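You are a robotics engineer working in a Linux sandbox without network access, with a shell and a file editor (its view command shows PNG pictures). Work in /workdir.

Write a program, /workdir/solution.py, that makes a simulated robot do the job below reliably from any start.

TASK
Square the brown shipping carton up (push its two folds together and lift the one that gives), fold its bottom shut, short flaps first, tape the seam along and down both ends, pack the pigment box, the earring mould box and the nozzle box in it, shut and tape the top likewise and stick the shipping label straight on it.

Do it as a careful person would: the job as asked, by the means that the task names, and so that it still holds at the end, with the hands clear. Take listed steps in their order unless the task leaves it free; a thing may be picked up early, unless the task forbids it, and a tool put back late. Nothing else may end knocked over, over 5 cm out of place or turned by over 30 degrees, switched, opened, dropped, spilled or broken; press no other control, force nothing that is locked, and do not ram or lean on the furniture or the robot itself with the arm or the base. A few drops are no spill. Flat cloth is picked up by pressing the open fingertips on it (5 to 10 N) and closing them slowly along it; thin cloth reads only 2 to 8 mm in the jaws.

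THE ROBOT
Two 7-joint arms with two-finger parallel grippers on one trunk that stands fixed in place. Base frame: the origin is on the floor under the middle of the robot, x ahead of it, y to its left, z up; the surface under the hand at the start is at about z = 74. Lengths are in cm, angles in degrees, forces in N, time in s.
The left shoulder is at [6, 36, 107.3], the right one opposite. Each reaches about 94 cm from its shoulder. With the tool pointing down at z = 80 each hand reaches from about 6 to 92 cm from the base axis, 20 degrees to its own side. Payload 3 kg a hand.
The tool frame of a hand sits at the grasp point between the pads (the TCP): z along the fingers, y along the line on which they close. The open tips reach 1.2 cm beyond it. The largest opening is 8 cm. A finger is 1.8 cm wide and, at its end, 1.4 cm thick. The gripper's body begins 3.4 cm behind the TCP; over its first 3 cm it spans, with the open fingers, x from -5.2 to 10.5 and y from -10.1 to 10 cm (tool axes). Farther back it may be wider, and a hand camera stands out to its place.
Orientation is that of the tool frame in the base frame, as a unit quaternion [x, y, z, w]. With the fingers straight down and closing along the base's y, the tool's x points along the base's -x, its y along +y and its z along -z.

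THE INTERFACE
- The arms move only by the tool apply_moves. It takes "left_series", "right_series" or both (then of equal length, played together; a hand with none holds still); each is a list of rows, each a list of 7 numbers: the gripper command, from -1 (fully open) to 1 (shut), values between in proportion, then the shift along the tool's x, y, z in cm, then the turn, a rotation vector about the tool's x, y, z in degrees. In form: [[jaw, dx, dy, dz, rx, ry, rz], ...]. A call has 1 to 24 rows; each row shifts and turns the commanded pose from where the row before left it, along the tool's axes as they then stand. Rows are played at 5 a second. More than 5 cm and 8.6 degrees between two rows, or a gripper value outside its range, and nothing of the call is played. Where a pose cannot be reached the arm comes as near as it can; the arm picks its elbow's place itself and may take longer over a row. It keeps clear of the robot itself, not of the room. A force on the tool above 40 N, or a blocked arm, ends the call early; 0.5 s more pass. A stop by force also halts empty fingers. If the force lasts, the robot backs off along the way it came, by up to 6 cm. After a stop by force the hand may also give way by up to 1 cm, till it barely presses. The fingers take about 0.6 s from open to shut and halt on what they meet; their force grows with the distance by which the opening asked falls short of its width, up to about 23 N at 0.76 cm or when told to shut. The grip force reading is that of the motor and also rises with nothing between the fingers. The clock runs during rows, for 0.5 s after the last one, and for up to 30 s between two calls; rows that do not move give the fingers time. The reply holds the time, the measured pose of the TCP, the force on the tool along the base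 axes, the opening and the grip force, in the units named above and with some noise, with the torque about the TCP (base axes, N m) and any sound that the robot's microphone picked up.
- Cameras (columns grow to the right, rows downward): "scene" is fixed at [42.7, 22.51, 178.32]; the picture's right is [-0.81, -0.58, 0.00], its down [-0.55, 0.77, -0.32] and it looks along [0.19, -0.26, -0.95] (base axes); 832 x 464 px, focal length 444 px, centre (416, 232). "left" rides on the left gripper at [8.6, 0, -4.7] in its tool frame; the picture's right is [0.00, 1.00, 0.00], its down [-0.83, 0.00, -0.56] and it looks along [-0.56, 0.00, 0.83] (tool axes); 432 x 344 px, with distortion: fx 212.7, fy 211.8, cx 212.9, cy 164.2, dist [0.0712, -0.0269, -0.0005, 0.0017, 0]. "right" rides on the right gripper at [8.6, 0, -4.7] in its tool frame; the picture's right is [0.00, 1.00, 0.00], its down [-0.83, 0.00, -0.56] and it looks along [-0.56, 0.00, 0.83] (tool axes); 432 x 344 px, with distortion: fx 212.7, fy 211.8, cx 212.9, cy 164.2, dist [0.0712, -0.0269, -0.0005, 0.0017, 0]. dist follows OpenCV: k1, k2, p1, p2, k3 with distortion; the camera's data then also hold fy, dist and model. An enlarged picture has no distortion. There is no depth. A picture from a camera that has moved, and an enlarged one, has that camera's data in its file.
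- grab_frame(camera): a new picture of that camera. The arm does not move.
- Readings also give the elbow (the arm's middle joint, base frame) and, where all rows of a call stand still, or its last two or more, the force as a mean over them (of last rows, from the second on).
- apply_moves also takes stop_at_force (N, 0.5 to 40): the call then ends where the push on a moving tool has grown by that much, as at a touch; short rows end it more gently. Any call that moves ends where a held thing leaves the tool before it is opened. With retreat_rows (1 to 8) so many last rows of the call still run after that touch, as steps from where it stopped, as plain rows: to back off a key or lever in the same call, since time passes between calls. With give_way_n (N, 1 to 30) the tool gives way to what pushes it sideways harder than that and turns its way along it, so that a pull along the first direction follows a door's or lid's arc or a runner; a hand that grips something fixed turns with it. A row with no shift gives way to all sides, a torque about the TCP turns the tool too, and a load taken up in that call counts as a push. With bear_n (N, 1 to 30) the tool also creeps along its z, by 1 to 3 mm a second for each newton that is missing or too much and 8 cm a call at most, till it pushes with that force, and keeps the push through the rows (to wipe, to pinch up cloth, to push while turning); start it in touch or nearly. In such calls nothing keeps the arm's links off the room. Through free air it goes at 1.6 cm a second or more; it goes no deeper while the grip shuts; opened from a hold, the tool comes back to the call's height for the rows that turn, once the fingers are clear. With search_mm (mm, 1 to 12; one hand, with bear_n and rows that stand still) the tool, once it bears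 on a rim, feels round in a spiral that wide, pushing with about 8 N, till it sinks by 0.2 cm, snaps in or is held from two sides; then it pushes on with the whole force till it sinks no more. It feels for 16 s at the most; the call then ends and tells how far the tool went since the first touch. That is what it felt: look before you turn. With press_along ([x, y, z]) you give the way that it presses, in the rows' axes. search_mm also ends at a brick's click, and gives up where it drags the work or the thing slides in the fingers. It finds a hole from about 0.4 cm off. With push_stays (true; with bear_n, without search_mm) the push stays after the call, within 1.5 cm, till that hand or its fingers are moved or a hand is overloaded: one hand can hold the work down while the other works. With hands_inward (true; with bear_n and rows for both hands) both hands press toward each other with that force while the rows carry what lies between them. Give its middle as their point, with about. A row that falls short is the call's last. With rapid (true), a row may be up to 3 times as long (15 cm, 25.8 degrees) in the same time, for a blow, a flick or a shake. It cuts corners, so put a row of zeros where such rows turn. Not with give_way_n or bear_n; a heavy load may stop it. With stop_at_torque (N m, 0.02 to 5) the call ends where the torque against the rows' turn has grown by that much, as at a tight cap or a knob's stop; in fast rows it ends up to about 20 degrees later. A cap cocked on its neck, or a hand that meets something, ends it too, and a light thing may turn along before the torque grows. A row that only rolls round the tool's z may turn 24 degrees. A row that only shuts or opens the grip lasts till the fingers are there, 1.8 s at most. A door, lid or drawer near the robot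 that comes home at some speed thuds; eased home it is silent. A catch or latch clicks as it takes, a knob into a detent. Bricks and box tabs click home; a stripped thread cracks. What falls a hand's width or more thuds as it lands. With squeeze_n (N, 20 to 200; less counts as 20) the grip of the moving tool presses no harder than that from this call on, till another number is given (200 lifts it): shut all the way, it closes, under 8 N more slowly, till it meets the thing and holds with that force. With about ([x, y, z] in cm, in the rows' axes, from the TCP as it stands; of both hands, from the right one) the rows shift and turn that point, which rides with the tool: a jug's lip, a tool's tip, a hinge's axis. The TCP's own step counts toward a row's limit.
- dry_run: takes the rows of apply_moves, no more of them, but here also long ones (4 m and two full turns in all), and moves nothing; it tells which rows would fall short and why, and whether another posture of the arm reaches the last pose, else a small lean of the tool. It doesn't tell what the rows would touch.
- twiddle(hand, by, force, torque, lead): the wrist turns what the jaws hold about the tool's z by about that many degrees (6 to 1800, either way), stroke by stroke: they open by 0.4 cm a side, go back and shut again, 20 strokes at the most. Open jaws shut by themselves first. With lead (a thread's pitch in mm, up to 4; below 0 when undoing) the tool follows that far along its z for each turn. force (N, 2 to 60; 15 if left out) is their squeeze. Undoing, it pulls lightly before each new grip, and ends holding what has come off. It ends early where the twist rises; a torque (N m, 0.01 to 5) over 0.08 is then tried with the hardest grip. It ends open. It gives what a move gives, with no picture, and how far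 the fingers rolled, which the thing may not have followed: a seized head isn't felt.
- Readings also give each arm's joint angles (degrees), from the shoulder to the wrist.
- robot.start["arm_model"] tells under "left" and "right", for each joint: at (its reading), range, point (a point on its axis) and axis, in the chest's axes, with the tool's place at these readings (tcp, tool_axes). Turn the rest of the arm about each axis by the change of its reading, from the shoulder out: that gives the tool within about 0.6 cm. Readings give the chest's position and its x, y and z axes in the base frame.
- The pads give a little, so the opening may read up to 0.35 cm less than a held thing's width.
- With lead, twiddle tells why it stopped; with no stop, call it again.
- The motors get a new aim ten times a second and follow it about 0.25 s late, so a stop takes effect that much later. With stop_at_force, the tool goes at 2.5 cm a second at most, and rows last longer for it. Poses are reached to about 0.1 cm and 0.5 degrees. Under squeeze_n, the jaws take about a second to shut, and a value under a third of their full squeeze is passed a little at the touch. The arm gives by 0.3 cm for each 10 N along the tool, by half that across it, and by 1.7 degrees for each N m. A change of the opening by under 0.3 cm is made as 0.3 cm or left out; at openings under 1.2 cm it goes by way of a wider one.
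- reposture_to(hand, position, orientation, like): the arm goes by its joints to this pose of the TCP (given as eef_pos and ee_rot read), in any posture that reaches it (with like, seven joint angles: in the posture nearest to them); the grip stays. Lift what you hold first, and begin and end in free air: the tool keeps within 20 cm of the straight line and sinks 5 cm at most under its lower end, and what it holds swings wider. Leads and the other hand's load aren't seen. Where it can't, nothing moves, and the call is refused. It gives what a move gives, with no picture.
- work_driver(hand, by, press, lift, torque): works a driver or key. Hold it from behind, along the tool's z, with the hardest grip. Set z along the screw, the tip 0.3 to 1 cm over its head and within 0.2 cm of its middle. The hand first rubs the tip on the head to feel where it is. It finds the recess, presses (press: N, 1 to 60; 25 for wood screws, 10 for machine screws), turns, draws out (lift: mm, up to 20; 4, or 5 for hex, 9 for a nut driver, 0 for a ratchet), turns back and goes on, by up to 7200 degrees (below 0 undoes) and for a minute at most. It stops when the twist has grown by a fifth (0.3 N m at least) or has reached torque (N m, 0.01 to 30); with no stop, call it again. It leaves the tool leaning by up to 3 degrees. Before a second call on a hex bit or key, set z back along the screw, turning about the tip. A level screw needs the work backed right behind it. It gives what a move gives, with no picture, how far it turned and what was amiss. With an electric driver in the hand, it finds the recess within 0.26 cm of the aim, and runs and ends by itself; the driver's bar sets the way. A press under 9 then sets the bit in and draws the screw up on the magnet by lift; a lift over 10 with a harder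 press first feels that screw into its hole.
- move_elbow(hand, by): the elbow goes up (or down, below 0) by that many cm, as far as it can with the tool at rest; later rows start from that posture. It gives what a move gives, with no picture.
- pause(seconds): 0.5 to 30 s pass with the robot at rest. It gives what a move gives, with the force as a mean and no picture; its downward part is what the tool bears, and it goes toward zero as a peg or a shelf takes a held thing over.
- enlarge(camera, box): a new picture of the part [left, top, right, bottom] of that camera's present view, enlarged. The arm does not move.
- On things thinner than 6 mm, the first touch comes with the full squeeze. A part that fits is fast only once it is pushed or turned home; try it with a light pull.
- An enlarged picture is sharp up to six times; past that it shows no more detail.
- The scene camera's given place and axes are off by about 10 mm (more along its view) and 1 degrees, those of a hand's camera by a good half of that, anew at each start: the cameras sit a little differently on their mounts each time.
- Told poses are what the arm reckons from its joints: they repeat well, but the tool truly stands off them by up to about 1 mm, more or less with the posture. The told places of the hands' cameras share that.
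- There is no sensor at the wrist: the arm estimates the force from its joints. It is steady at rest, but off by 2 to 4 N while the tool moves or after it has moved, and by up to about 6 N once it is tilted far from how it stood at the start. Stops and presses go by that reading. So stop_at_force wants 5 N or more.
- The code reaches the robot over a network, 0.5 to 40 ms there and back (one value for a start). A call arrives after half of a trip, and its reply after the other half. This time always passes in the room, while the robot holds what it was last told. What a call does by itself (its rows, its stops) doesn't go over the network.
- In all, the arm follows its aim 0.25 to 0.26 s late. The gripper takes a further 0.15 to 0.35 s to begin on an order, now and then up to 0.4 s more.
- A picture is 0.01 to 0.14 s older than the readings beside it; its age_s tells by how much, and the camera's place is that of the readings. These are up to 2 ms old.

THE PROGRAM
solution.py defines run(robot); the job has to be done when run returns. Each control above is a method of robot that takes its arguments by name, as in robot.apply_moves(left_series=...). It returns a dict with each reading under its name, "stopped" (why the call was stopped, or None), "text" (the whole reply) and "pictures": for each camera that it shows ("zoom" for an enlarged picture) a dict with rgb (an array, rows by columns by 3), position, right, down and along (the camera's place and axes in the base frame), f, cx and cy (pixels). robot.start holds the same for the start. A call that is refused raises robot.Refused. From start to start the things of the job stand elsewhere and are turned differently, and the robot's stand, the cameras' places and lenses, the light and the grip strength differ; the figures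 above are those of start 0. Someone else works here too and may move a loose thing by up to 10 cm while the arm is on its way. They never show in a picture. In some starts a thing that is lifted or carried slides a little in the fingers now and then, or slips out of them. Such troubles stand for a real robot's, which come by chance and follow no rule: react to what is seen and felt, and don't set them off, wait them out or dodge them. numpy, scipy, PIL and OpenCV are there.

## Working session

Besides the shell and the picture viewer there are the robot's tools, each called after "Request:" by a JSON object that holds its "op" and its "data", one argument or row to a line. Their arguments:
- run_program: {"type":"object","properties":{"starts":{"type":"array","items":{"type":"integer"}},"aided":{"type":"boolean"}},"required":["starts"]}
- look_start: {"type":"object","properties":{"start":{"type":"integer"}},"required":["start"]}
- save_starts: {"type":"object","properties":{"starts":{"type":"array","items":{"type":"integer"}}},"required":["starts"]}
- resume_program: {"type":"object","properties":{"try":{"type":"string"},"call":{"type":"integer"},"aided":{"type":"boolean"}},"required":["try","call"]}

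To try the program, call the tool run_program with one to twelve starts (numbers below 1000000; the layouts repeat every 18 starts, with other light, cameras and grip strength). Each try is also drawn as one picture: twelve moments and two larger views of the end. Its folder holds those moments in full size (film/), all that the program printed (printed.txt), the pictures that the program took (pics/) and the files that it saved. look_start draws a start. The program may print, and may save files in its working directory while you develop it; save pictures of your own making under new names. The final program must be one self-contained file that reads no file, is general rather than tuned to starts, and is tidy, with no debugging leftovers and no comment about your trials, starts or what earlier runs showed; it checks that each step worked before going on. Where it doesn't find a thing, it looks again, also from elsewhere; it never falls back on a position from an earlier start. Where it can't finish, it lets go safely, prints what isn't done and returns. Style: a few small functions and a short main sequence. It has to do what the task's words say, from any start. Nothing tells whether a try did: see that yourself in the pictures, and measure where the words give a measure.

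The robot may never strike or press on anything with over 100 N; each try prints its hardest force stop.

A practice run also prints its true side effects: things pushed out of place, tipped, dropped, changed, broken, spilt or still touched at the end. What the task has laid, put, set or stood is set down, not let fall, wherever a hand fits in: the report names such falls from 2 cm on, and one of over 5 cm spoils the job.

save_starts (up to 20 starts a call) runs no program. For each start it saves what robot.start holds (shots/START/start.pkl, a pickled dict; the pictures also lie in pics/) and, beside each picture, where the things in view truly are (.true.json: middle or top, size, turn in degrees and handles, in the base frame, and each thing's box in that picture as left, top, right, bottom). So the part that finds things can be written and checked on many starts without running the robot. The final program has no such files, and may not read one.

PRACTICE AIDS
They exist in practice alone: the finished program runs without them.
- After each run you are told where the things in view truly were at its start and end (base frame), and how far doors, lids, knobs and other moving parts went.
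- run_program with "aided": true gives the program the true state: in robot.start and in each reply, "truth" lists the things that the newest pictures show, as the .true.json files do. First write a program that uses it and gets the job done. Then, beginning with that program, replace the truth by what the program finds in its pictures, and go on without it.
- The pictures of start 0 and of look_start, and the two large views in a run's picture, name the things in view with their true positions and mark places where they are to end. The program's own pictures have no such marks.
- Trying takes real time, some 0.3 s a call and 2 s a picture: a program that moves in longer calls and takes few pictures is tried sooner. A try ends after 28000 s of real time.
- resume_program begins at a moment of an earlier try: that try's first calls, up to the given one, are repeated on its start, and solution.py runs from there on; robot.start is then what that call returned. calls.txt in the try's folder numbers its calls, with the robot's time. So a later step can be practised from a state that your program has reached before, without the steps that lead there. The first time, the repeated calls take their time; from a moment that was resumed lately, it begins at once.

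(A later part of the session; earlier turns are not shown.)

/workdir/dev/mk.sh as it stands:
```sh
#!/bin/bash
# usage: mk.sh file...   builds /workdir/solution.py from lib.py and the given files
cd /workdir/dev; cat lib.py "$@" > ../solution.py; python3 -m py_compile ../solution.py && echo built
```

```bash
cd /workdir; ls; ls src dev; wc -l src/*.py; cat src/mk.sh
```

```text
__pycache__
dev
log.txt
pics
runs
shots
solution.py
src
start0
dev:
W.pkl
arms2.py
c1.py
e1.py
e10.py
e11.py
e12.py
e13.py
e14.py
e15.py
e16.py
e17.py
e18.py
e19.py
e2.py
e20.py
e21.py
e22.py
e23.py
e24.py
e25.py
e3.py
e4.py
e5.py
e6.py
e7.py
e8.py
e9.py
ed.py
f1.py
fake.py
from.sh
g1.py
ghost.py
gunlib.py
hook.py
ikstudy.py
kin.py
l1.py
lay2.py
layouts.py
lays.py
lib.py
log.txt
mk.sh
mont.py
off.py
p1.py
plan.py
s1.py
s2.py
st2.py
st3.py
st4.py
st5.py
step.py
steps.py
sum.py
t1.py
tc.py
tc2.py
tc3.py
tc4.py
tf.py
tg.py
tg2.py
tk.py
tl.py
tl2.py
tl3.py
tl4.py
tl5.py
tl6.py
tl7.py
tl8.py
tp.py
tq.py
tr.py
tv.py
tv2.py
tv3.py
tv4.py
tw.py
tw2.py
tw3.py
tw4.py
v1.py
vt.py
wall.py
x1.py
x2.py

src:
10_geometry.py
20_motion.py
30_vision.py
40_bench.py
50_steps.py
60_tape.py
70_pack.py
90_main.py
mk.sh
  179 src/10_geometry.py
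  124 src/20_motion.py
  268 src/30_vision.py
   93 src/40_bench.py
  288 src/50_steps.py
  153 src/60_tape.py
  163 src/70_pack.py
   50 src/90_main.py
 1318 total
#!/bin/bash
# mk.sh            : final build
# mk.sh 'python'   : dev build with hooks and that line appended
cd /workdir/src; cat [0-9]*.py > ../solution.py
if [ $# -gt 0 ]; then cat ../dev/hook.py >> ../solution.py; echo "$1" >> ../solution.py; fi
python3 -m py_compile ../solution.py && wc -l ../solution.py; python3 -m pyflakes ../solution.py 2>/dev/null | grep -v "unused\|redefinition" | head
```

```bash
cd /workdir; cat src/10_geometry.py src/20_motion.py
```

```text
"""Squares up, folds, tapes, packs and labels a shipping carton with two arms.

Lengths are in cm and angles in degrees. The scene camera tells roughly where things are; the
hand cameras, calibrated on the flat carton, measure them by fitting models to their outlines.
"""
import contextlib
import itertools
import re
from collections import namedtuple

import cv2
import numpy as np
from scipy.spatial import cKDTree
from scipy.spatial.transform import Rotation

X, Y, Z = np.eye(3)
TABLE = 74.0
HANDS = ('left', 'right')
CAMERAS = (*HANDS, 'scene')
SIDE = {'left': 1, 'right': -1}
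SHOULDER = {'left': np.array([6, 36, 107.3]), 'right': np.array([6, -36, 107.3])}
CAMERA = np.array([8.6, 0, -4.7])       # in the tool frame, as are the next two
TIP = np.array([0, 0, 1.2])
TIP_EDGE = np.array([-0.9, 0, 1.2])
REACH = (22.5, 71.2)                    # least and most, from the shoulder to the wrist
SAFE = TABLE + 33                       # hands travel at this height
TRUNK = 27                              # what is seen nearer than this x belongs to the robot
TRIES = 6

LONG, SHORT, FLAP, CARD = 20.0, 14.0, 7.1, 0.36
HALF_WALL = 5.05                        # of a long wall; the short ones are one card lower at each end
FLAT = 2                                # the skew of the flat carton
FLAPS = {'skew': 3, 'right': 4, 'far': 5, 'left': 6, 'near': 7}     # where these angles stand in the carton's place
UPRIGHT = [0, 0, 0, 130, 0, 50, -45]    # joints, elbow up and tool down
CLAMPING = {'left': [30, 40, 0, 110, 120, 60], 'right': [0, 45, 0, 100, 70, 95]}    # joints, hands facing each other
TAPING = [-50, 45, 65, 90, 0, 75, 65]   # joints, the right elbow out of the left arm's way
TIPPING = (245, 335)                    # the hands' roll before and after they tip the carton up
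HANDLE = np.array([-4.2, -1.77, 2.9])   # where the tape gun is gripped, in its own frame
ROLLER = np.array([14.15, -5.05, 2.9])
DEEPEST = 7.0                           # a hand's TCP gets no nearer than this to the table inside the carton
LABEL = (9.5, 6)
BOXES = {'pigment box': ('yellow', (9, 4.5, 3.5)), 'earring mould box': ('teal', (8.5, 4.8, 3)),
         'nozzle box': ('red', (7, 4, 2.8))}

Pose = namedtuple('Pose', 'at axes gap')


class Trouble(Exception):
    """A step did not go as planned."""


def require(condition, complaint):
    if not condition:
        raise Trouble(complaint)


# ---------------------------------------------------------------------------------- geometry

def sin(angle):
    return np.sin(np.radians(angle))


def cos(angle):
    return np.cos(np.radians(angle))


def unit(vector):
    return vector / max(np.linalg.norm(vector), 1e-9)


def heading(angle):
    return np.array([cos(angle), sin(angle), 0])


def bearing(vector):
    return np.degrees(np.arctan2(vector[1], vector[0]))


def turned(vector):
    """The rotation matrix of a rotation vector."""
    return Rotation.from_rotvec(vector, degrees=True).as_matrix()


def turn_of(matrix):
    return Rotation.from_matrix(matrix).as_rotvec(degrees=True)


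def frame(z, x):
    z = unit(z)
    x = unit(x - z * (x @ z))
    return np.column_stack([x, np.cross(z, x), z])


def leaning(side, angle=0):
    """Tool axes pointing down, with the camera on the given side and the wrist leaning that way."""
    return frame(-cos(angle) * Z - sin(angle) * side, side)


def touching(point, axes, gap, tip=TIP):
    return Pose(point - axes @ tip, axes, gap)


def shifted(pose, by):
    return pose._replace(at=pose.at + by)


def block(low, high, origin=np.zeros(3), axes=np.eye(3)):
    return origin + np.array(list(itertools.product(*zip(low, high)))) @ np.array(axes)


def disc(x, y, radius, low, high):
    return np.array([[x, y, z] + radius * heading(a) for z in (low, high) for a in range(0, 360, 15)])


def wrist_of(pose):
    return pose.at - 20.7 * pose.axes[:, 2]


def arm_spheres(hand, pose):
    """Centres and radii of spheres round the hand and forearm, and the wrist's distance from the shoulder."""
    parts = [(0, side * (pose.gap / 2 + 0.7), z, 1.0) for side in (1, -1) for z in (0.3, -1, -2.3)]
    parts += [(0, y, z, 2.5) for y in (-7.8, -4, 0, 4, 7.8) for z in (-5.8, -8.5)]
    parts += [(9, 0, -6.9, 2.5), (5, 0, -9, 2), (-4, 0, -6.4, 2.2)] + [(0, 0, z, 5.2) for z in (-14, -19, -24)]
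    parts = np.array(parts)
    wrist = wrist_of(pose) + 8.8 * frame(pose.axes[:, 2], SHOULDER[hand] - wrist_of(pose))[:, 0]
    stretch = np.linalg.norm(SHOULDER[hand] - wrist)
    up, _, back = frame(SHOULDER[hand] - wrist, Z).T
    bend = np.arccos(min(1, (stretch ** 2 + 39.3 ** 2 - 32.7 ** 2) / (2 * 39.3 * stretch)))
    forearm = wrist + np.outer([0, 7, 14, 21, 28], np.cos(bend) * back + np.sin(bend) * up)
    bulge = forearm[:2] + 8 * SIDE[hand] * unit(np.cross(back, pose.axes[:, 2]))
    return np.vstack([pose.at + parts[:, :3] @ pose.axes.T, bulge, forearm]), np.r_[parts[:, 3], 5, 4, [6] * 5], stretch


def spare_reach(hand, pose):
    stretch = arm_spheres(hand, pose)[2]
    return min(stretch - REACH[0], REACH[1] - stretch)


def raised(hand, pose):
    """The pose lifted to the height of travel, and drawn in where the arm would be stretched there."""
    pose = shifted(pose, Z * max(0, SAFE - pose.at[2]))
    return shifted(pose, unit(SHOULDER[hand] - wrist_of(pose)) * max(0, arm_spheres(hand, pose)[2] + 1.5 - REACH[1]))


def flat(pose):
    return pose.axes[2, 2] > -0.6


def left_bend(pose):
    """By what angle the left tool points to the left of its arm; a flat tool can't lie in line with the arm."""
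    return (bearing(pose.axes[:, 2]) - bearing(wrist_of(pose) - SHOULDER['left']) + 180) % 360 - 180


def attitude(hand, pose):
    """The tool's lean (a rotation vector's x and y), its heading, and how far that is from the wrist's dead zone."""
    lean = unit(np.cross(-Z, pose.axes[:, 2])) * np.degrees(np.arccos(min(1, -pose.axes[2, 2])))
    dead = bearing(wrist_of(pose) - SHOULDER[hand]) - 45 * SIDE[hand]
    twist = (bearing(turned(-lean) @ pose.axes[:, 0]) - dead) % 360
    return lean + Z * (dead + twist), min(twist, 360 - twist)


def point_cloud(solids):
    return cKDTree(np.vstack([np.linspace(a, b, 13) for solid in solids
                              for a, b in itertools.combinations(solid[::max(1, len(solid) // 16)], 2)]))


def margin(cloud, **poses):
    """The least room that these poses (hand=list) leave to the cloud and to the limit of the arm's reach."""
    least = np.inf
    for hand in poses:
        for pose in poses[hand]:
            centres, radii, _ = arm_spheres(hand, pose)
            least = min(least, spare_reach(hand, pose), np.min(cloud.query(centres)[0] - radii))
    return least


def choose(options, room, enough=1.0):
    """The first option that has enough room, or else the roomiest."""
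    return max(options, key=lambda option: min(room(option), enough))

# ------------------------------------------------------------------------------------ motion

def blend(hand, first, last):
    """Tool axes on the way between two poses, never twisting through the wrist's dead zone."""
    turn = turn_of(first.axes.T @ last.axes)
    if flat(first) or flat(last) or np.linalg.norm(turn) < 15:
        return lambda part: first.axes @ turned(part * turn)

    def axes_at(part, start=attitude(hand, first)[0], end=attitude(hand, last)[0]):
        now = start + part * (end - start)
        return turned(now * [1, 1, 0]) @ leaning(heading(now[2]))
    return axes_at


class Arms:
    """Moves the hands through poses in the base frame and keeps the latest readings."""

    def __init__(self, robot):
        self.robot, self.readings, self.sounds = robot, robot.start, []
        self.aim = {hand: self.pose(hand) for hand in HANDS}

    def pose(self, hand):
        axes = Rotation.from_quat(self.readings[hand + '_ee_rot']).as_matrix()
        return Pose(np.array(self.readings[hand + '_eef_pos']), axes, self.readings[hand + '_finger_gap'])

    def contorted(self, hand):
        return flat(self.pose(hand)) or abs(self.readings[hand + '_joint angles'][2]) > 80

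    def settle(self, *hands):
        """Take the measured pose as the one from which the next rows count."""
        for hand in hands:
            self.aim[hand] = self.pose(hand)._replace(gap=self.aim[hand].gap)

    def note(self, reply):
        self.readings = reply
        for line in re.findall('heard: (.*)', reply['text']):
            self.sounds += re.findall(r'\w+', line)

    def wait(self, seconds):
        self.note(self.robot.pause(seconds=seconds))

    def move(self, step=4.0, hold=0, left=None, right=None, **options):
        """Lead the hands in step through their poses, and rest at the end for so many rows."""
        ways = {hand: [self.aim[hand]] + ([way] if isinstance(way, Pose) else list(way))
                for hand, way in zip(HANDS, (left, right)) if way is not None}
        paths = {hand: [] for hand in ways}
        for i in range(1, max(map(len, ways.values()), default=0)):
            legs = {hand: (way[min(i - 1, len(way) - 1)], way[min(i, len(way) - 1)]) for hand, way in ways.items()}
            axes = {hand: blend(hand, a, b) for hand, (a, b) in legs.items()}
            swing = max(np.linalg.norm(turn_of(at(part).T @ at(part + 0.1)))
                        for at in axes.values() for part in (0, 0.45, 0.9)) * 10
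            length = max(np.linalg.norm(b.at - a.at) for a, b in legs.values())
            count = max(1, int(np.ceil(max(length / step, swing / 7.5) - 1e-6)))
            for hand, (a, b) in legs.items():
                paths[hand] += [Pose(a.at + part * (b.at - a.at), axes[hand](part), b.gap)
                                for part in np.arange(1, count + 1) / count]
        paths = {hand: path + path[-1:] * hold for hand, path in paths.items()}
        while any(paths.values()):
            played = self.play({hand: path[:24] for hand, path in paths.items()}, options)
            paths = {hand: path[played:] for hand, path in paths.items()}

    def play(self, paths, options):
        """Send one call; gives the number of rows played, since a row that falls a little short ends it."""
        series = {}
        for hand, path in paths.items():
            series[hand + '_series'] = [
                [float(np.clip(1 - b.gap / 4, -1, 1)), *map(float, a.axes.T @ (b.at - a.at)),
                 *map(float, turn_of(a.axes.T @ b.axes))] for a, b in zip([self.aim[hand]] + path, path)]
        self.note(self.robot.apply_moves(**series, **options))
        stopped = self.readings['stopped']
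        short = dict(re.findall(r'(\w+) hand out of reach\D*(\d+)', self.readings['text']))
        played = min(map(int, short.values()), default=24)
        self.aim.update({hand: path[:played][-1] for hand, path in paths.items()})
        misses = [np.linalg.norm(self.pose(hand).at - self.aim[hand].at) for hand in short]
        self.settle(*(paths if stopped else short))
        require(not stopped, f'a move was stopped: {stopped}')
        require(max(misses, default=0) < 0.95, 'a hand could not get where it had to')
        return played

    def grip(self, hand, gap, **options):
        self.move(**{hand: self.aim[hand]._replace(gap=gap)}, hold=4, **options)
        return self.pose(hand).gap

    def rise(self, *hands):
        self.move(**{hand: raised(hand, self.aim[hand]) for hand in hands if self.aim[hand].at[2] < SAFE - 3})

    def travel(self, **goals):
        """Go up, across and down to these poses."""
        self.rise(*goals)
        self.move(hold=1, **{hand: [raised(hand, pose), pose] for hand, pose in goals.items()})
        self.settle(*goals)

    def reposture(self, hand, pose, like):
        """Go by the joints to a pose in free air, in the posture nearest to these angles."""
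        require(self.pose(hand).at[2] > SAFE - 10, f'the {hand} hand does not come free')
        self.note(self.robot.reposture_to(hand=hand, position=pose.at.tolist(), like=like,
                                          orientation=Rotation.from_matrix(pose.axes).as_quat().tolist()))
        self.settle(hand)

    def retire(self, **goals):
        """Travel to poses in free air and take the usual posture there, with the elbow up."""
        if_possible = contextlib.suppress(Trouble, self.robot.Refused)
        for _ in range(8):
            with if_possible:
                self.rise(*goals)
        with if_possible:
            for hand in filter(self.contorted, goals):
                self.reposture(hand, goals[hand], UPRIGHT)
        with if_possible:
            self.travel(**goals)
        for hand, pose in goals.items():
            self.reposture(hand, pose, UPRIGHT)


def both(pairs):
    """A list of (left, right) poses as the arguments of Arms.move."""
    return dict(zip(HANDS, map(list, zip(*pairs))))


def viewpoint(target, side, distance, slope):
    """The pose from which a hand's camera looks down at the target from that side."""
    return touching(target + distance * (cos(slope) * side + sin(slope) * Z), leaning(side, 56 - slope), 8, CAMERA)
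```

```bash
cd /workdir; cat src/30_vision.py src/40_bench.py
```

```text
# ------------------------------------------------------------------------------------ vision

HUES = {'card': (32, 11, 0.24), 'yellow': (48, 11, 0.4), 'teal': (185, 28, 0.3),   # hue, its range, least saturation
        'red': (4, 14, 0.42)}


def grey_of(pixels, guess):
    """The colour of the lighter grey things, such as the table; without a guess, most pixels must be grey."""
    guess = np.median(pixels, 0) if guess is None else guess
    for _ in range(2):
        grey = pixels[(pixels / guess).min(1) > 0.85 * (pixels / guess).max(1)]
        guess = np.percentile(grey, 75, axis=0) if len(grey) > 500 else guess
    return guess


class View:
    """A picture without distortion or colour cast, its camera, and the part that the robot hides."""

    def __init__(self, picture, error, white, spheres):
        self.raw = np.array(picture['position']), np.column_stack([picture[key] for key in ('right', 'down', 'along')])
        self.focal = np.array([picture['f'], picture.get('fy', picture['f'])])
        self.middle = np.array([picture['cx'], picture['cy']])
        self.error, self.tints = error, {}
        lens = np.array([[self.focal[0], 0, self.middle[0]], [0, self.focal[1], self.middle[1]], [0, 0, 1]])
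        image = np.dstack([picture['rgb'] / 255, np.ones(picture['rgb'].shape[:2])]).astype(np.float32)
        image = cv2.undistort(image, lens, np.array(picture.get('dist', np.zeros(5)), float))
        rgb, self.known = image[..., :3], image[..., 3] > 0.99
        rows, columns = np.indices(self.known.shape)
        rays = np.dstack([(columns - self.middle[0]) / self.focal[0], (rows - self.middle[1]) / self.focal[1], rows * 0 + 1])
        rays /= np.linalg.norm(rays, axis=2, keepdims=True)
        for centre, radius in zip(self.local(spheres[0]), spheres[1] + 0.4):
            if np.linalg.norm(centre) > radius + 3:
                self.known &= rays @ centre < np.sqrt(centre @ centre - radius ** 2)
        self.white = grey_of(rgb[self.known & (rgb.min(2) > 0.25) & (rgb.max(2) < 0.98)], white)
        self.rgb = (rgb / self.white).astype(np.float32)

    def eye(self, error=None):
        """The camera's place and axes, given the error of its mount (a shift and a turn)."""
        error = self.error if error is None else error
        return self.raw[0] + self.raw[1] @ error[:3], self.raw[1] @ turned(error[3:])

    def local(self, points, error=None):
        place, axes = self.eye(error)
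        return (points - place) @ axes

    def project(self, points, error=None):
        local = self.local(points, error)
        return local[..., :2] / np.maximum(local[..., 2:], 1) * self.focal + self.middle

    def hide(self, solids, above):
        """Leave out what the parts of these solids over that height cover."""
        covered = np.zeros(self.known.shape, np.uint8)
        for solid in solids:
            if solid[:, 2].max() > above:
                cv2.fillConvexPoly(covered, cv2.convexHull(np.int32(self.project(np.maximum(solid, [-np.inf, -np.inf, above])))), 1)
        self.known &= cv2.dilate(covered, np.ones((5, 5))) == 0

    def sample(self, colour, pixels):
        """How far each of these pixels has the colour (0 to 1), or NaN where that can't be seen."""
        if colour not in self.tints:
            hue, saturation, value = np.moveaxis(cv2.cvtColor(self.rgb, cv2.COLOR_RGB2HSV), 2, 0)
            if colour in HUES:
                middle, span, least = HUES[colour]
                tint = np.clip((saturation * value / (value + 0.05) - least) / 0.16 + 0.5, 0, 1)
                tint *= np.clip((span - abs((hue - middle + 180) % 360 - 180)) / 5, 0, 1)
            elif colour == 'white':
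                tint = 3 * cv2.morphologyEx(value * np.clip(3 - saturation / 0.12, 0, 1), cv2.MORPH_CLOSE, np.ones((9, 9)))
            else:
                tint = -1.3 * np.log(np.clip(value, 0.22, 1))
            self.tints[colour] = np.where(self.known, tint, np.nan).astype(np.float32)
        return cv2.remap(self.tints[colour], pixels.astype(np.float32), None, cv2.INTER_LINEAR,
                         borderMode=cv2.BORDER_CONSTANT, borderValue=np.nan)


class Thing:
    """A model made of convex parts. Its place is x, y and yaw, followed by the angles of its joints."""

    def __init__(self, name, colour, parts, place=(58, 0, 0), other_ways=()):
        self.name, self.colour, self.parts, self.place = name, colour, parts, np.array(place, float)
        self.other_ways = [parts, *other_ways] if other_ways else []

    @property
    def at(self):
        return np.array([*self.place[:2], TABLE])

    @property
    def axes(self):
        return turned(self.place[2] * Z).T

    def solids(self, place=None):
        x, y, yaw, *joints = self.place if place is None else place
        axes = turned(yaw * Z).T
        return [part @ axes + [x, y, TABLE] for part in self.parts(*joints)]


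def outline(shapes):
    """Points on the outline of a union of convex shapes, as weights of their corners, and the normals there."""
    corners, hulls, weights, normals, first = np.vstack(shapes), [], [], [], 0
    for shape in shapes:
        hull = first + cv2.convexHull(shape.astype(np.float32), returnPoints=False)[:, 0]
        first += len(shape)
        sides = corners[np.roll(hull, -1)] - corners[hull]
        outward = np.array([unit(side[::-1] * [1, -1]) for side in sides])
        hulls.append((outward, np.sum(outward * corners[hull], 1)))
        for a, b, side, normal in zip(hull, np.roll(hull, -1), sides, outward):
            count = min(int(np.linalg.norm(side) / 4 + 0.5), 60)
            parts = np.zeros((count, len(corners)))
            parts[:, b] = (np.arange(count) + 0.5) / max(count, 1)
            parts[:, a] = 1 - parts[:, b]
            weights.append(parts)
            normals.append(np.tile(normal, (count, 1)))
    weights, normals = np.vstack(weights), np.vstack(normals)
    beyond = [weights @ corners + away * normals for away in (0.5, 3)]
    free = np.all([np.max(points @ outward.T - limits, 1) > 0 for outward, limits in hulls for points in beyond], 0)
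    return weights[free], normals[free]


def edge_offsets(view, colour, points, normals, reach):
    """How far along each normal the colour ends (NaN where it doesn't), and which points can be seen at all."""
    steps = np.arange(-reach - 2, reach + 3)
    profile = view.sample(colour, points[:, None] + steps[:, None] * normals[:, None])
    drop = np.nan_to_num(profile[:, :-4] + profile[:, 1:-3] - profile[:, 3:-1] - profile[:, 4:]) / 2
    best = np.argmax(np.where(drop > 0.5, drop - 0.4 * abs(steps[2:-2]) / reach, -1), 1)
    around = np.take_along_axis(profile, best[:, None] + np.arange(5), 1)
    level = (around - around[:, 4:]) / np.maximum(around[:, :1] - around[:, 4:], 0.3)
    offsets = steps[best] + np.clip(level, 0, 1).sum(1) - 0.5
    found = np.take_along_axis(drop, best[:, None], 1)[:, 0] > 0.5
    return np.where(found, offsets, np.nan), np.isfinite(profile[:, reach:reach + 5]).all(1)


def fit(views, colour, shapes, start, spread):
    """Adjust parameters until shapes(parameters, view) has the outline seen; gives them and the part that fits."""
    values, spread = np.array(start, float), np.array(spread, float)
    for reach in (18, 14, 10, 7, 4, 3, 3):
        slopes, misses = [np.zeros((0, len(values)))], [np.zeros(0)]
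        for view in views:
            drawn = shapes(values, view)
            corners, (weights, normals) = np.vstack(drawn), outline(drawn)
            if len(weights):
                offsets, visible = edge_offsets(view, colour, weights @ corners, normals, reach)
                moves = [np.vstack(shapes(values + nudge, view)) - corners for nudge in np.diag(spread / 100)]
                slopes.append(100 * np.transpose([np.sum(weights @ move * normals, 1) for move in moves])[visible])
                misses.append(offsets[visible])
        slopes, misses = np.vstack(slopes), np.concatenate(misses)
        quality = np.sum(abs(misses) < 1.5) / max(len(misses), 25)
        slopes, misses = slopes[np.isfinite(misses)], misses[np.isfinite(misses)]
        change = np.zeros(len(values))
        for scale in np.geomspace(reach, max(0.8, reach / 5), 6):
            weighted = slopes.T / (1 + ((misses - slopes @ change) / scale) ** 2) ** 2
            change = np.linalg.solve(weighted @ slopes + 4 * np.eye(len(values)),
                                     weighted @ misses - 4 * (values - start) / spread)
        values = values + change * spread
    return values, quality


def search(thing, views, guess, within, turns):
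    """The place near the guess where the thing's outline best frames its colour."""
    cell, level = 0.5, np.mean(np.vstack(thing.solids())[:, 2])
    half = int((within + 30) / cell)
    steps = cell * np.stack(np.meshgrid(*[np.arange(-half, half + 1)] * 2), -1)
    plane = np.dstack([steps + guess[:2], np.full(steps.shape[:2], level)])
    seen = [np.nan_to_num(view.sample(thing.colour, view.project(plane)), nan=0.2) for view in views]
    pictured = np.any([np.all(abs(view.project(plane) - view.middle) < view.middle - 20, 2) for view in views], 0)
    allowed = pictured & (np.linalg.norm(steps, axis=2) <= within) & (plane[..., 0] > TRUNK)
    best, best_score = guess, 0
    for turn in turns:
        place, scores = guess + turn * np.eye(len(guess))[2], 0
        for view, image in zip(views, seen):
            eye, inside = view.eye()[0], np.zeros((141, 141), np.uint8)
            for solid in thing.solids(place):
                shadow = eye + (solid - eye) * (eye[2] - level) / np.maximum(eye[2] - solid[:, 2:], 1)
                cv2.fillConvexPoly(inside, cv2.convexHull(np.int32((shadow[:, :2] - guess[:2]) / cell + 70.5)), 1)
            ring = cv2.dilate(inside, np.ones((9, 9))) - inside
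            scores += cv2.filter2D(image, -1, inside / inside.sum() - ring / max(ring.sum(), 1)) / len(views)
        scores *= allowed
        if scores.max() > best_score:
            best, best_score = place, scores.max()
            best[:2] += steps[np.unravel_index(scores.argmax(), scores.shape)]
    return best


def best_fit(thing, views, expected=None, within=13, turns=range(-42, 43, 7)):
    """The thing's place, near where it was or is expected, and the part of its outline that fits there."""
    def shapes(place, view):
        return [view.project(solid) for solid in thing.solids(place)]
    starts = [thing.place] if expected is None else [expected, thing.place]
    starts += [search(thing, views, search(thing, views, start, within, turns), 4, (-4, 0, 4)) for start in starts]
    spread = [3, 3, 10] + [15] * (len(thing.place) - 3)
    place, quality = max((fit(views, thing.colour, shapes, start, spread) for start in starts), key=lambda pair: pair[1])
    for flap, angle in itertools.product(np.arange(4, len(place)), (-55, 0, 55)):
        if quality < 0.75:
            other = fit(views, thing.colour, shapes, np.where(np.arange(len(place)) == flap, angle, place), spread)
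            place, quality = other if other[1] > quality + 0.03 else (place, quality)
    return place, quality


def locate(thing, views, **limits):
    """Measure the thing anew, which may have come to lie another way; tells whether it was found."""
    fits = {thing.parts: best_fit(thing, views, **limits)}
    if fits[thing.parts][1] < 0.7:
        fits.update({parts: best_fit(Thing('', thing.colour, parts, thing.place), views, **limits) for parts in thing.other_ways})
    parts = max(fits, key=lambda parts: fits[parts][1] + 0.1 * (parts is thing.parts))
    if fits[parts][1] > 0.5:
        thing.parts, thing.place = parts, fits[parts][0]
    return fits[parts][1] > 0.5


def mount_errors(carton, views):
    """The error of each camera's mount, from views (camera: list) of the flat carton."""
    first = {view: 3 + 6 * number for number, camera in enumerate(views) for view in views[camera]}

    def shapes(values, view):
        return [view.project(solid, values[first[view]:][:6]) for solid in carton.solids([*values[:3], *carton.place[3:]])]
    values, quality = fit(first, 'card', shapes, np.r_[carton.place[:3], np.zeros(18)], [3, 3, 5] + [1] * 12 + [2] * 6)
    require(quality > 0.85, 'the views of the flat carton disagree')
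    carton.place[:3] = values[:3]
    return dict(zip(views, values[3:].reshape(3, 6)))


# -------------------------------------------------------------------------------- the things

def tube(skew, flaps, other_end):
    """The carton's panels about its middle. Flaps (right, far, left, near) stand at 0 and are shut at 90."""
    ends = np.array([[-1, -1], [1, -1], [1, 1], [-1, 1]]) @ np.array([LONG / 2 * X, SHORT / 2 * heading(skew)])
    panels = []
    for start, end, flap, half in zip(ends, np.roll(ends, -1, 0), flaps, [HALF_WALL, HALF_WALL - CARD] * 2):
        width, along = np.linalg.norm(end - start), unit(end - start)
        out = np.cross(along, Z)
        panels.append(block((0, 0, -half), (width, CARD, half), start, (along, out, Z)))
        for up, angle in ((Z, flap), (-Z, other_end)):
            axes = along, cos(angle) * up - sin(angle) * out, sin(angle) * up + cos(angle) * out
            panels.append(block((0.3, 0, -CARD / 2), (width - 0.3, FLAP, CARD / 2), start + CARD / 2 * out + half * up, axes))
    return panels


def lying_carton(skew):
    """About the middle of the wall that it lies on, with x toward the fold that lifts."""
    middle = [SHORT / 2 * cos(skew), 0, CARD + SHORT / 2 * sin(skew)]
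    return [panel @ np.array([X, Z, -Y]) + middle for panel in tube(skew, [0] * 4, 0)]


def carton_on_flaps(skew, *flaps):
    return [panel + (HALF_WALL + 7.05) * Z for panel in tube(skew, flaps, 0)]


def carton_on_bottom(skew, *flaps):
    return [panel + (HALF_WALL + CARD / 2) * Z for panel in tube(skew, flaps, 90)]


def gun_handle(front):
    section = [(y * wide, z * high) for wide, high in ((1.05, 1.05), (0.65, 1.45)) for y in (1, -1) for z in (1, -1)]
    return np.array([[x, HANDLE[1] + y, HANDLE[2] + z] for x in (-15.15, front) for y, z in section])


def tape_gun():
    """The red handle and hub of the gun, lying on its side with its nose along x."""
    return [gun_handle(-2.2), disc(3.7, 0.88, 3.65, 5.3, 5.5)]


def feeder_top():
    """What shows of the feeder's dark top round the label, which overhangs it toward -x."""
    return [block((x, left, 7.3), (5.25, right, 7.5)) for x, left, right in ((-4.8, 5.9, 3), (-4.8, -3, -5.9), (0.7, 5.9, -5.9))]


def cuboid(length, width, top, bottom=0):
    return lambda: [block((-length / 2, -width / 2, bottom), (length / 2, width / 2, top))]



class Bench:
    """The arms, the things on the table and the ways to look at them."""

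    def __init__(self, robot):
        self.robot, self.arms = robot, Arms(robot)
        self.errors, self.whites = {camera: np.zeros(6) for camera in CAMERAS}, {}
        self.gun = Thing('tape gun', 'red', tape_gun)
        self.carton = Thing('carton', 'card', lying_carton, (58, 0, -90, FLAT))
        self.feeder = Thing('label feeder', 'dark', feeder_top, (60, 25, 0))
        self.boxes = [Thing(name, colour, cuboid(length, width, height), other_ways=[cuboid(length, height, width)])
                      for name, (colour, (length, width, height)) in BOXES.items()]
        self.waiting_gap = {hand: 8 for hand in HANDS}
        self.first_middle = self.gun_home = self.label_grip = None

    def obstacles(self, *solids, but=None):
        """A point cloud of these solids and of the small things on the table."""
        things = [thing for thing in (self.gun, self.feeder, *self.boxes) if thing is not but]
        head = [self.gun.at + part @ self.gun.axes for part in (disc(3.7, 0.9, 5.4, 0, 5.6), block((8, -6.4, 0), (15.4, -1, 5.8)))]
        return point_cloud([*head, *solids, *(solid for thing in things for solid in thing.solids())])

    def view(self, camera, thing, arms=HANDS):
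        """A new picture in which to look for the thing, without these arms, the gun or the carton before it."""
        reply = self.robot.grab_frame(camera=camera)
        hidden = [] if thing is self.gun else [([self.gun.solids()[1].mean(0)], [6.5])]
        for hand in arms:
            pose, elbow = self.arms.pose(hand), self.arms.readings[hand + '_elbow']
            centres, radii, _ = arm_spheres(hand, pose)
            hidden.append((centres[:-5], radii[:-5]))
            if camera != hand:
                hidden += [(np.linspace(elbow, end, 6), [8] * 6) for end in (centres[-5], SHOULDER[hand])]
        view = View(reply['pictures'][camera], self.errors[camera], self.whites.get(camera), [*map(np.concatenate, zip(*hidden))])
        self.whites.setdefault(camera, view.white)
        if thing in self.boxes:
            view.hide(self.carton.solids(), TABLE + 4.5)
        return view

    def look(self, thing, *cameras, **limits):
        return locate(thing, [self.view(camera, thing) for camera in cameras], **limits)

    def confirm(self, thing, *cameras):
        """Measure the thing once more from close by, before it is touched."""
        before = thing.place[:3].copy()
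        if not self.look(thing, *cameras):
            self.find(thing)
            raise Trouble(f'the {thing.name} was out of sight')
        require(np.all(abs(thing.place[:3] - before) < [1.5, 1.5, 10]), f'the {thing.name} has moved')

    def parked(self, hand):
        return Pose(np.array([32, 52 * SIDE[hand], 108]), leaning(-X), self.waiting_gap[hand])

    def park(self, *hands):
        away = {hand: self.parked(hand) for hand in hands
                if np.linalg.norm(self.arms.pose(hand).at - self.parked(hand).at) > 3}
        if away:
            self.arms.retire(**away)

    def lookout(self, hand, target, turn=0):
        """Go to the steepest view of the target within reach, turned that far from the shoulder's side."""
        side, cloud = bearing(SHOULDER[hand] - target), self.obstacles()
        options = [viewpoint(target, heading(side + part * turn), distance, slope)
                   for part, distance, slope in ((1, 37, 58), (1, 40, 51), (0.7, 43, 45), (0.5, 48, 38))]
        self.arms.travel(**{hand: choose(options, lambda pose: margin(cloud, **{hand: [pose]}), 2)})

    def find(self, thing, within=55):
        """Search the table for the thing, with one camera after the other."""
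        self.park(*HANDS)
        for camera in ('scene', 'right', 'left'):
            if camera in HANDS:
                self.lookout(camera, thing.at, -50 * SIDE[camera])
            found = self.look(thing, camera, within=within, turns=range(-88, 89, 8))
            self.park(*HANDS)
            if found:
                return
        raise Trouble(f'the {thing.name} is not to be seen')

    def stand_back(self, *hands):
        """Take the hands to where they see the carton from its sides."""
        middle = self.carton.at + 10 * Z
        sides = {hand: unit((46 - middle[0]) * X + 30 * SIDE[hand] * Y) for hand in hands}
        self.arms.retire(**{hand: viewpoint(middle, side, 47, 43)._replace(gap=self.waiting_gap[hand])
                            for hand, side in sides.items()})

    def watch(self, **flaps):
        """Measure the carton, whose flaps may now stand at these angles; gives the angles seen."""
        expected = self.carton.place.copy()
        expected[[FLAPS[name] for name in flaps]] = list(flaps.values())
        self.stand_back(*HANDS)
        if not self.look(self.carton, *CAMERAS, expected=expected):
            self.carton.place = expected
            self.find(self.carton, 25)
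        return [self.carton.place[FLAPS[name]] for name in flaps]
```

```bash
cd /workdir; cat src/50_steps.py
```

```text
# ------------------------------------------------------------------------ setting the carton up

def survey(bench):
    """Find everything and calibrate the cameras on the flat carton."""
    carton, views = bench.carton, {}
    bench.find(bench.gun)
    bench.find(carton)
    carton.place[FLAPS['skew']] = FLAT
    for hand in HANDS:
        views[hand] = []
        for turn in (-65, -10, 40):
            bench.lookout(hand, carton.at + SHORT / 2 * carton.axes[0], turn * SIDE[hand])
            views[hand].append(bench.view(hand, carton))
        bench.park(hand)
    carton.place = search(carton, views['left'] + views['right'], carton.place, 13, range(-42, 43, 3))
    bench.errors = mount_errors(carton, {**views, 'scene': [bench.view('scene', carton)]})
    bench.first_middle = carton.at + SHORT / 2 * carton.axes[0]
    for thing in (bench.gun, bench.feeder, *bench.boxes):
        bench.find(thing)


def folds(carton, skew, shift, slack=0.0):
    """The left fingertips behind the fold that stays down and the right ones astride the fold that rises."""
    along, ahead, _ = carton.axes
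    middle = carton.at + shift * np.clip((skew - 25) / 30, 0, 1) * along
    push = np.interp(skew, [8, 15, 30, 50], [0.7, 0.6, 0.3, 0.25]) - slack
    tilt = np.interp(skew, [15, 25, 52, 62], [6, 3, 3, 13])
    height = np.interp(skew, [15, 25], [0.19, 0.35]) + 1.8 * sin(tilt)

    def wall(level):
        return ((level - CARD) * cos(skew) - CARD) / sin(max(skew, 1))
    by_tip = push + np.interp(skew, [45, 55], [0, 1]) * wall(height)
    by_body = wall(height + 5.9 * cos(tilt) + 4.3 * sin(tilt)) + 5.9 * sin(tilt) - 4.3 * cos(tilt) + 0.1 - slack
    left = middle + (min(by_tip, by_body) - LONG / 2) * along + height * Z
    rise = CARD + SHORT * sin(skew) + np.interp(skew, [15, 40, 62, 78, 100, 130], [0, 0.1, 0.1, -0.2, -0.15, 0.25])
    right = middle + (LONG / 2 + SHORT * cos(skew) - push) * along + rise * Z
    fork = turned(np.interp(skew, [60, 78], [15, 0]) * ahead) @ leaning(-ahead)
    return touching(left, leaning(-along, tilt), 5.5, TIP_EDGE), touching(right, fork, 3, TIP - 1.5 * Y)


def square_up(bench):
    """Push the folds together, lift the one that gives and bend it past square, so that it stays."""
    arms, carton, cloud = bench.arms, bench.carton, bench.obstacles()
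    along, skew = carton.axes[0], carton.place[3] if carton.place[3] > 8 else FLAT

    def room(shift):
        taken = clamp(carton.at + shift * along + 9.5 * Z, along, LONG / 2 + 1.5, TIPPING[0])
        return margin(cloud, **both([taken] + [folds(carton, angle, shift) for angle in (50, 65, 100)]))
    shift = choose((12, 10, 8, 6, 4, 2, 0), room) if skew < 25 else 0
    arms.travel(**{hand: shifted(pose, 9 * Z) for hand, pose in zip(HANDS, folds(carton, skew, shift, 1.9))})
    bench.confirm(carton, *CAMERAS)
    arms.move(2, **both([folds(carton, skew, shift, 1.9)]))
    arms.move(0.5, 1, **both(folds(carton, skew, shift, slack) for slack in (1.7, 0)))
    arms.move(0.4, 1, **both(folds(carton, angle, shift) for angle in (skew, 8, 15) if angle >= skew))
    arms.move(1.2, 1, **both(folds(carton, angle, shift) for angle in range(20, 101, 5) if angle >= skew))
    arms.move(3, left=[shifted(arms.aim['left'], up * Z - back * along) for back, up in ((4, 5), (7, 18))])
    arms.move(1.2, right=[folds(carton, angle, shift)[1] for angle in range(105, 136, 5)])
    arms.move(right=shifted(arms.aim['right'], -0.25 * Z))
    arms.wait(6)
    arms.move(1.5, right=[shifted(folds(carton, angle, shift)[1], Z * np.interp(angle, [90, 115, 130], [1.1, 0.3, 0.05]))
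                          for angle in range(135, 89, -5)])
    carton.place[:2] += shift * along[:2]
    require(abs(bench.watch(skew=89)[0] - 90) < 7, 'the carton is not square')


def clamp(middle, across, half, roll):
    """Both hands' fingertips on opposite walls, rolled about the line between them."""
    way, lean = cos(roll) * np.cross(Z, across) - sin(roll) * Z, 14 * sin(roll)
    return [touching(middle - (half + 0.9 * abs(sin(lean))) * inward, frame(cos(lean) * inward + sin(lean) * way, way), 5.5)
            for inward in (across, -across)]


def handy_turn(middle, across, half):
    """By how much the carton has to be turned before the left wrist can get into the clamp."""
    bend = left_bend(clamp(middle, across, half, 180)[0])
    return 0 if bend < -26 else -(bend + 38) / 1.5


def swivel(bench, side, half, height, turn):
    """Turn the carton on the spot between fingertips on two walls; side is the right one's bearing."""
    arms, carton = bench.arms, bench.carton

    def pair(part, slack, up=0):
        across = heading(carton.place[2] + side + part * turn)
        return [touching(carton.at + (half + slack) * out + (height + up) * Z, leaning(out, 25), 5.5, TIP_EDGE)
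                for out in (-across, across)]
    if abs(turn) > 5:
        arms.travel(**dict(zip(HANDS, pair(0, 3, 10))))
        bench.confirm(carton, *CAMERAS)
        arms.move(**both([pair(0, 1.5)]))
        arms.move(0.7, 2, **both(pair(part, -0.15) for part in np.linspace(0, 1, 13)))
        arms.move(2, **both([pair(1, 1.5), pair(1, 3, 10)]))
        carton.place[2] += turn
        bench.watch()


def turn_to(bench, yaw):
    swivel(bench, -90, SHORT / 2 + CARD, rim(bench.carton)[2] - TABLE - 3, yaw - bench.carton.place[2])


def face_each_other(bench, side, half, height, roll):
    """Bring the hands to both sides above the carton, in the posture in which they can roll."""
    swivel(bench, side, half, height, handy_turn(bench.carton.at, heading(bench.carton.place[2] + side), half))
    across = heading(bench.carton.place[2] + side)
    for hand, pose in zip(HANDS, clamp(bench.carton.at + 32 * Z, across, half + 5, roll)):
        bench.arms.reposture(hand, pose, [*CLAMPING[hand], roll - 240])
    bench.arms.move(**both([clamp(bench.carton.at + 22 * Z, across, half + 3, roll)]))
    bench.confirm(bench.carton, *CAMERAS)


def flip(bench, half, start, end, parts, place):
    """Clamp the carton, lift it, roll it and set it down as this model; start and end are (middle, across, roll)."""
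    arms = bench.arms

    def at(part, slack=-0.45, height=None):
        middle, across, roll = (first + part * (last - first) for first, last in zip(start, end))
        middle = middle if height is None else np.array([*middle[:2], TABLE + height])
        return clamp(middle, unit(across), half + slack, roll)
    arms.move(**both([at(0, 1.5)]))
    arms.move(0.6, 2, **both([at(0)]))
    arms.move(2, **both(at(part, height=18) for part in np.linspace(0, 1, 31)))
    bench.carton.parts, bench.carton.place = parts, np.array([*place, bench.carton.place[3], 0, 0, 0, 0])
    arms.move(2, **both([at(1, height=end[0][2] - TABLE + 1.5)]))
    arms.move(0.6, 2, **both([at(1)]))
    arms.move(0.4, **both([at(1, 0.5)]))
    arms.move(**both([at(1, 2), at(1, 5, 32)]))
    bench.watch()


def spots_near(bench, point):
    """Places on the table where the carton might stand, the nearest to the point first."""
    spots = [bench.first_middle + [dx, dy, 0] for dx in range(-3, 8) for dy in range(-16, 19, 2)]
    return sorted(spots, key=lambda spot: np.linalg.norm(spot[:2] - point[:2]))


def facing(spot):
    """How a carton on this spot has to be turned for the right arm to draw the gun along its seam."""
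    arm = (spot - SHOULDER['right'])[:2]
    return min(45, bearing(arm) + 1.3 * max(0, 58 - np.linalg.norm(arm)))


def work_place(bench):
    """Where and how turned the carton is to stand: clear of the other things and handy for both arms."""
    def room(spot):
        far, left = heading(facing(spot)), heading(facing(spot) + 90)
        across = turned(handy_turn(spot, -left, SHORT / 2) * Z) @ -left
        pairs = [clamp(spot + 11.4 * Z, across, SHORT / 2 + 2, 90), clamp(spot + 6.2 * Z, across, SHORT / 2 + 2, 270),
                 spreaders(spot + 17 * Z, heading(min(facing(spot), 18) + 90), 0, 10, 1)]
        return min(cloud.query(spot + 2 * Z)[0] - 13, margin(cloud, **both(pairs)),
                   margin(cloud, left=[touching(spot + 25 * Z - 5 * far, leaning(unit(left - far), 15), 7)]))
    cloud = bench.obstacles()
    spot = choose(spots_near(bench, [59, -16]), room, 1.5)
    return np.array([*spot[:2], min(facing(spot), 18)])


def stand_on_top_flaps(bench):
    carton, cloud, half, held = bench.carton, bench.obstacles(), LONG / 2 + CARD, np.array([2.14, 0, 12.05])

    def room(spot):
        pairs = (clamp(spot + held, -Y, half + slack, TIPPING[1]) for slack in (0, 2))
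        return min(cloud.query(spot + 2 * Z)[0] - 12, margin(cloud, **both(pairs)))
    if carton.parts is lying_carton:
        goal = choose(spots_near(bench, work_place(bench)), room, 2.7)
        face_each_other(bench, 0, half, 10, TIPPING[0])
        middle = carton.at + 9.5 * (Z + cos(carton.place[3]) * carton.axes[0])
        flip(bench, half, (middle, carton.axes[0], TIPPING[0]), (goal + held, -Y, TIPPING[1]), carton_on_flaps, [*goal[:2], 90])


def rim(carton):
    """The middle between the hinges of the upper long flaps."""
    return carton.at + (17.15 if carton.parts is carton_on_flaps else 10.28) * Z


def bring(bench, goal):
    """Take the carton by its right or its near flap and slide it to the goal (x, y, yaw)."""
    arms, carton = bench.arms, bench.carton
    side, width = (-90, SHORT) if carton.parts is carton_on_flaps else (180, LONG)
    if np.all(abs(carton.place[:3] - goal) < [1.5, 1.5, 5]):
        return

    def pinch(part, gap, up=0.0):
        x, y, yaw = carton.place[:3] + part * (goal - carton.place[:3])
        point = np.array([x, y, rim(carton)[2] + 5.3 + up]) + (width + CARD) / 2 * heading(yaw + side)
        return Pose(point, leaning(heading(yaw + side - 90)), gap)
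    bench.park('left')
    arms.travel(right=pinch(0, 4, 8))
    bench.confirm(carton, *CAMERAS)
    arms.move(right=pinch(0, 4))
    arms.grip('right', 0, squeeze_n=20)
    arms.move(1.5, 2, right=[pinch(part, 0, 0.3) for part in np.linspace(0, 1, 12)] + [pinch(1, 0)])
    arms.grip('right', 4)
    carton.place[:3] = goal
    bench.watch()
    require(np.all(abs(carton.place[:3] - goal) < [2, 2, 8]), 'the carton did not come along')


def bring_to_work_place(bench):
    bring(bench, work_place(bench))


def turn_over(bench):
    carton, half = bench.carton, SHORT / 2 + CARD
    if carton.parts is carton_on_flaps:
        face_each_other(bench, -90, half, 13, 90)
        middle, across = carton.at, -carton.axes[1]
        flip(bench, half, (middle + 11.4 * Z, across, 90), (middle + 6.2 * Z, across, 270), carton_on_bottom, carton.place[:3])


# ------------------------------------------------------------------------------ folding flaps

def spreaders(top, left, angle, radius=5.2, back=0.0):
    """Both hands' fingertips on the inner faces of the long flaps, opened outward by the angle."""
    return [touching(top + (SHORT / 2 + radius * sin(angle) - back) * out + radius * cos(angle) * Z, leaning(out, 21), 0,
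                     TIP + 0.9 * X) for out in (left, -left)]


def spread_long_flaps(bench):
    """Bend the long flaps outward, out of the way of the hands."""
    arms, carton = bench.arms, bench.carton
    arms.travel(**dict(zip(HANDS, spreaders(rim(carton), carton.axes[1], 0, 15, -3))))
    bench.confirm(carton, *CAMERAS)
    top, left = rim(carton), carton.axes[1]
    arms.move(3, **both(spreaders(top, left, 0, radius, 1.5) for radius in (10, 5.2)))
    arms.move(1, **both(spreaders(top, left, angle) for angle in (*range(0, 91, 10), 95)))
    arms.wait(3)
    arms.move(2, **both(spreaders(top, left, angle, back=0.5) for angle in (75, 60, 45, 30, 15)))
    require(max(bench.watch(left=-53, right=-53)) < -35, 'the long flaps did not stay out')


def fold_short_flap(bench, name):
    """Draw the flap over by its free edge and crease it."""
    arms, carton = bench.arms, bench.carton

    def finger(inward, up):
        ahead = (LONG / 2 - inward) * (1 if name == 'far' else -1)
        return touching(rim(carton) + ahead * carton.axes[0] + (up - CARD) * Z, leaning(carton.axes[1]), 0)

    def on_edge(angle, up):
        return finger(7 * sin(angle) - CARD / 2 * cos(angle) - 0.3,
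                      7 * cos(angle) + CARD / 2 * sin(angle) * (1 + sin(angle) ** 2) + up)
    arms.travel(right=on_edge(0, 6))
    bench.confirm(carton, *CAMERAS)
    start = carton.place[FLAPS[name]] if abs(carton.place[FLAPS[name]]) > 8 else 0
    angles = [*np.arange(start + 4, 28, 4), *(angle for angle in (30, 36, 42, 50, 60, 70, 80, 90) if angle > start)]
    arms.move(right=on_edge(start, 0.8))
    arms.move(0.4, 1, right=on_edge(start, -0.15))
    arms.move(1.3, right=[on_edge(angle, np.interp(angle, [10, 60], [-0.2, 0])) for angle in angles] + [finger(6.3, -1.8)])
    arms.wait(5)
    arms.move(2, right=[on_edge(90, 0.3), on_edge(75, 0.5), on_edge(60, 1)])
    require(bench.watch(**{name: 65})[0] > 45, f'the {name} short flap sprang back')


def fold_long_flaps(bench):
    """Push the long flaps over the short ones, which the left hand holds down at first, and crease them."""
    arms, carton = bench.arms, bench.carton
    first = {hand: carton.place[FLAPS[hand]] - 7 for hand in HANDS}

    def pusher(hand, angle, off):
        out = SIDE[hand] * carton.axes[1]
        axes, normal = leaning(turned(-20 * (hand == 'left') * Z) @ out, 35), cos(angle) * out + sin(angle) * Z
        point = rim(carton) + SHORT / 2 * out + 4.3 * (cos(angle) * Z - sin(angle) * out)
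        return touching(point + (CARD + off + abs(normal @ axes) @ [0.9, 1.2, 0]) * normal, axes, 0)

    def way_in(hand):
        near, out = pusher(hand, first[hand], 1.5), 4 * SIDE[hand] * carton.axes[1]
        return [shifted(near, out + 14 * Z), shifted(near, out), near]

    def push(hand):
        angles = [*np.arange(first[hand], 90, 10), 90]
        arms.move(1.4, **{hand: [pusher(hand, angle, np.interp(angle, [60, 90], [-0.2, -0.6])) for angle in angles]})

    def holder(up):
        return touching(rim(carton) + up * Z + 4.5 * carton.axes[1], leaning(carton.axes[1], 22), 8)
    arms.travel(left=holder(12), right=way_in('right')[0])
    bench.confirm(carton, *CAMERAS)
    arms.move(right=way_in('right')[1:])
    if carton.place[FLAPS['left']] < 10:
        arms.move(left=holder(5))
        arms.move(0.8, 2, left=holder(-0.8))
    push('right')
    arms.move(left=[holder(12), *way_in('left')])
    push('left')
    arms.wait(8)
    arms.move(2, **{hand: [pusher(hand, angle, 0.5) for angle in (80, 60, 40)] + [pusher(hand, 40, 8)] for hand in HANDS})
    carton.place[[FLAPS['far'], FLAPS['near']]] = 75
    require(min(bench.watch(left=50, right=50)) > 42, 'the long flaps sprang back')
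```

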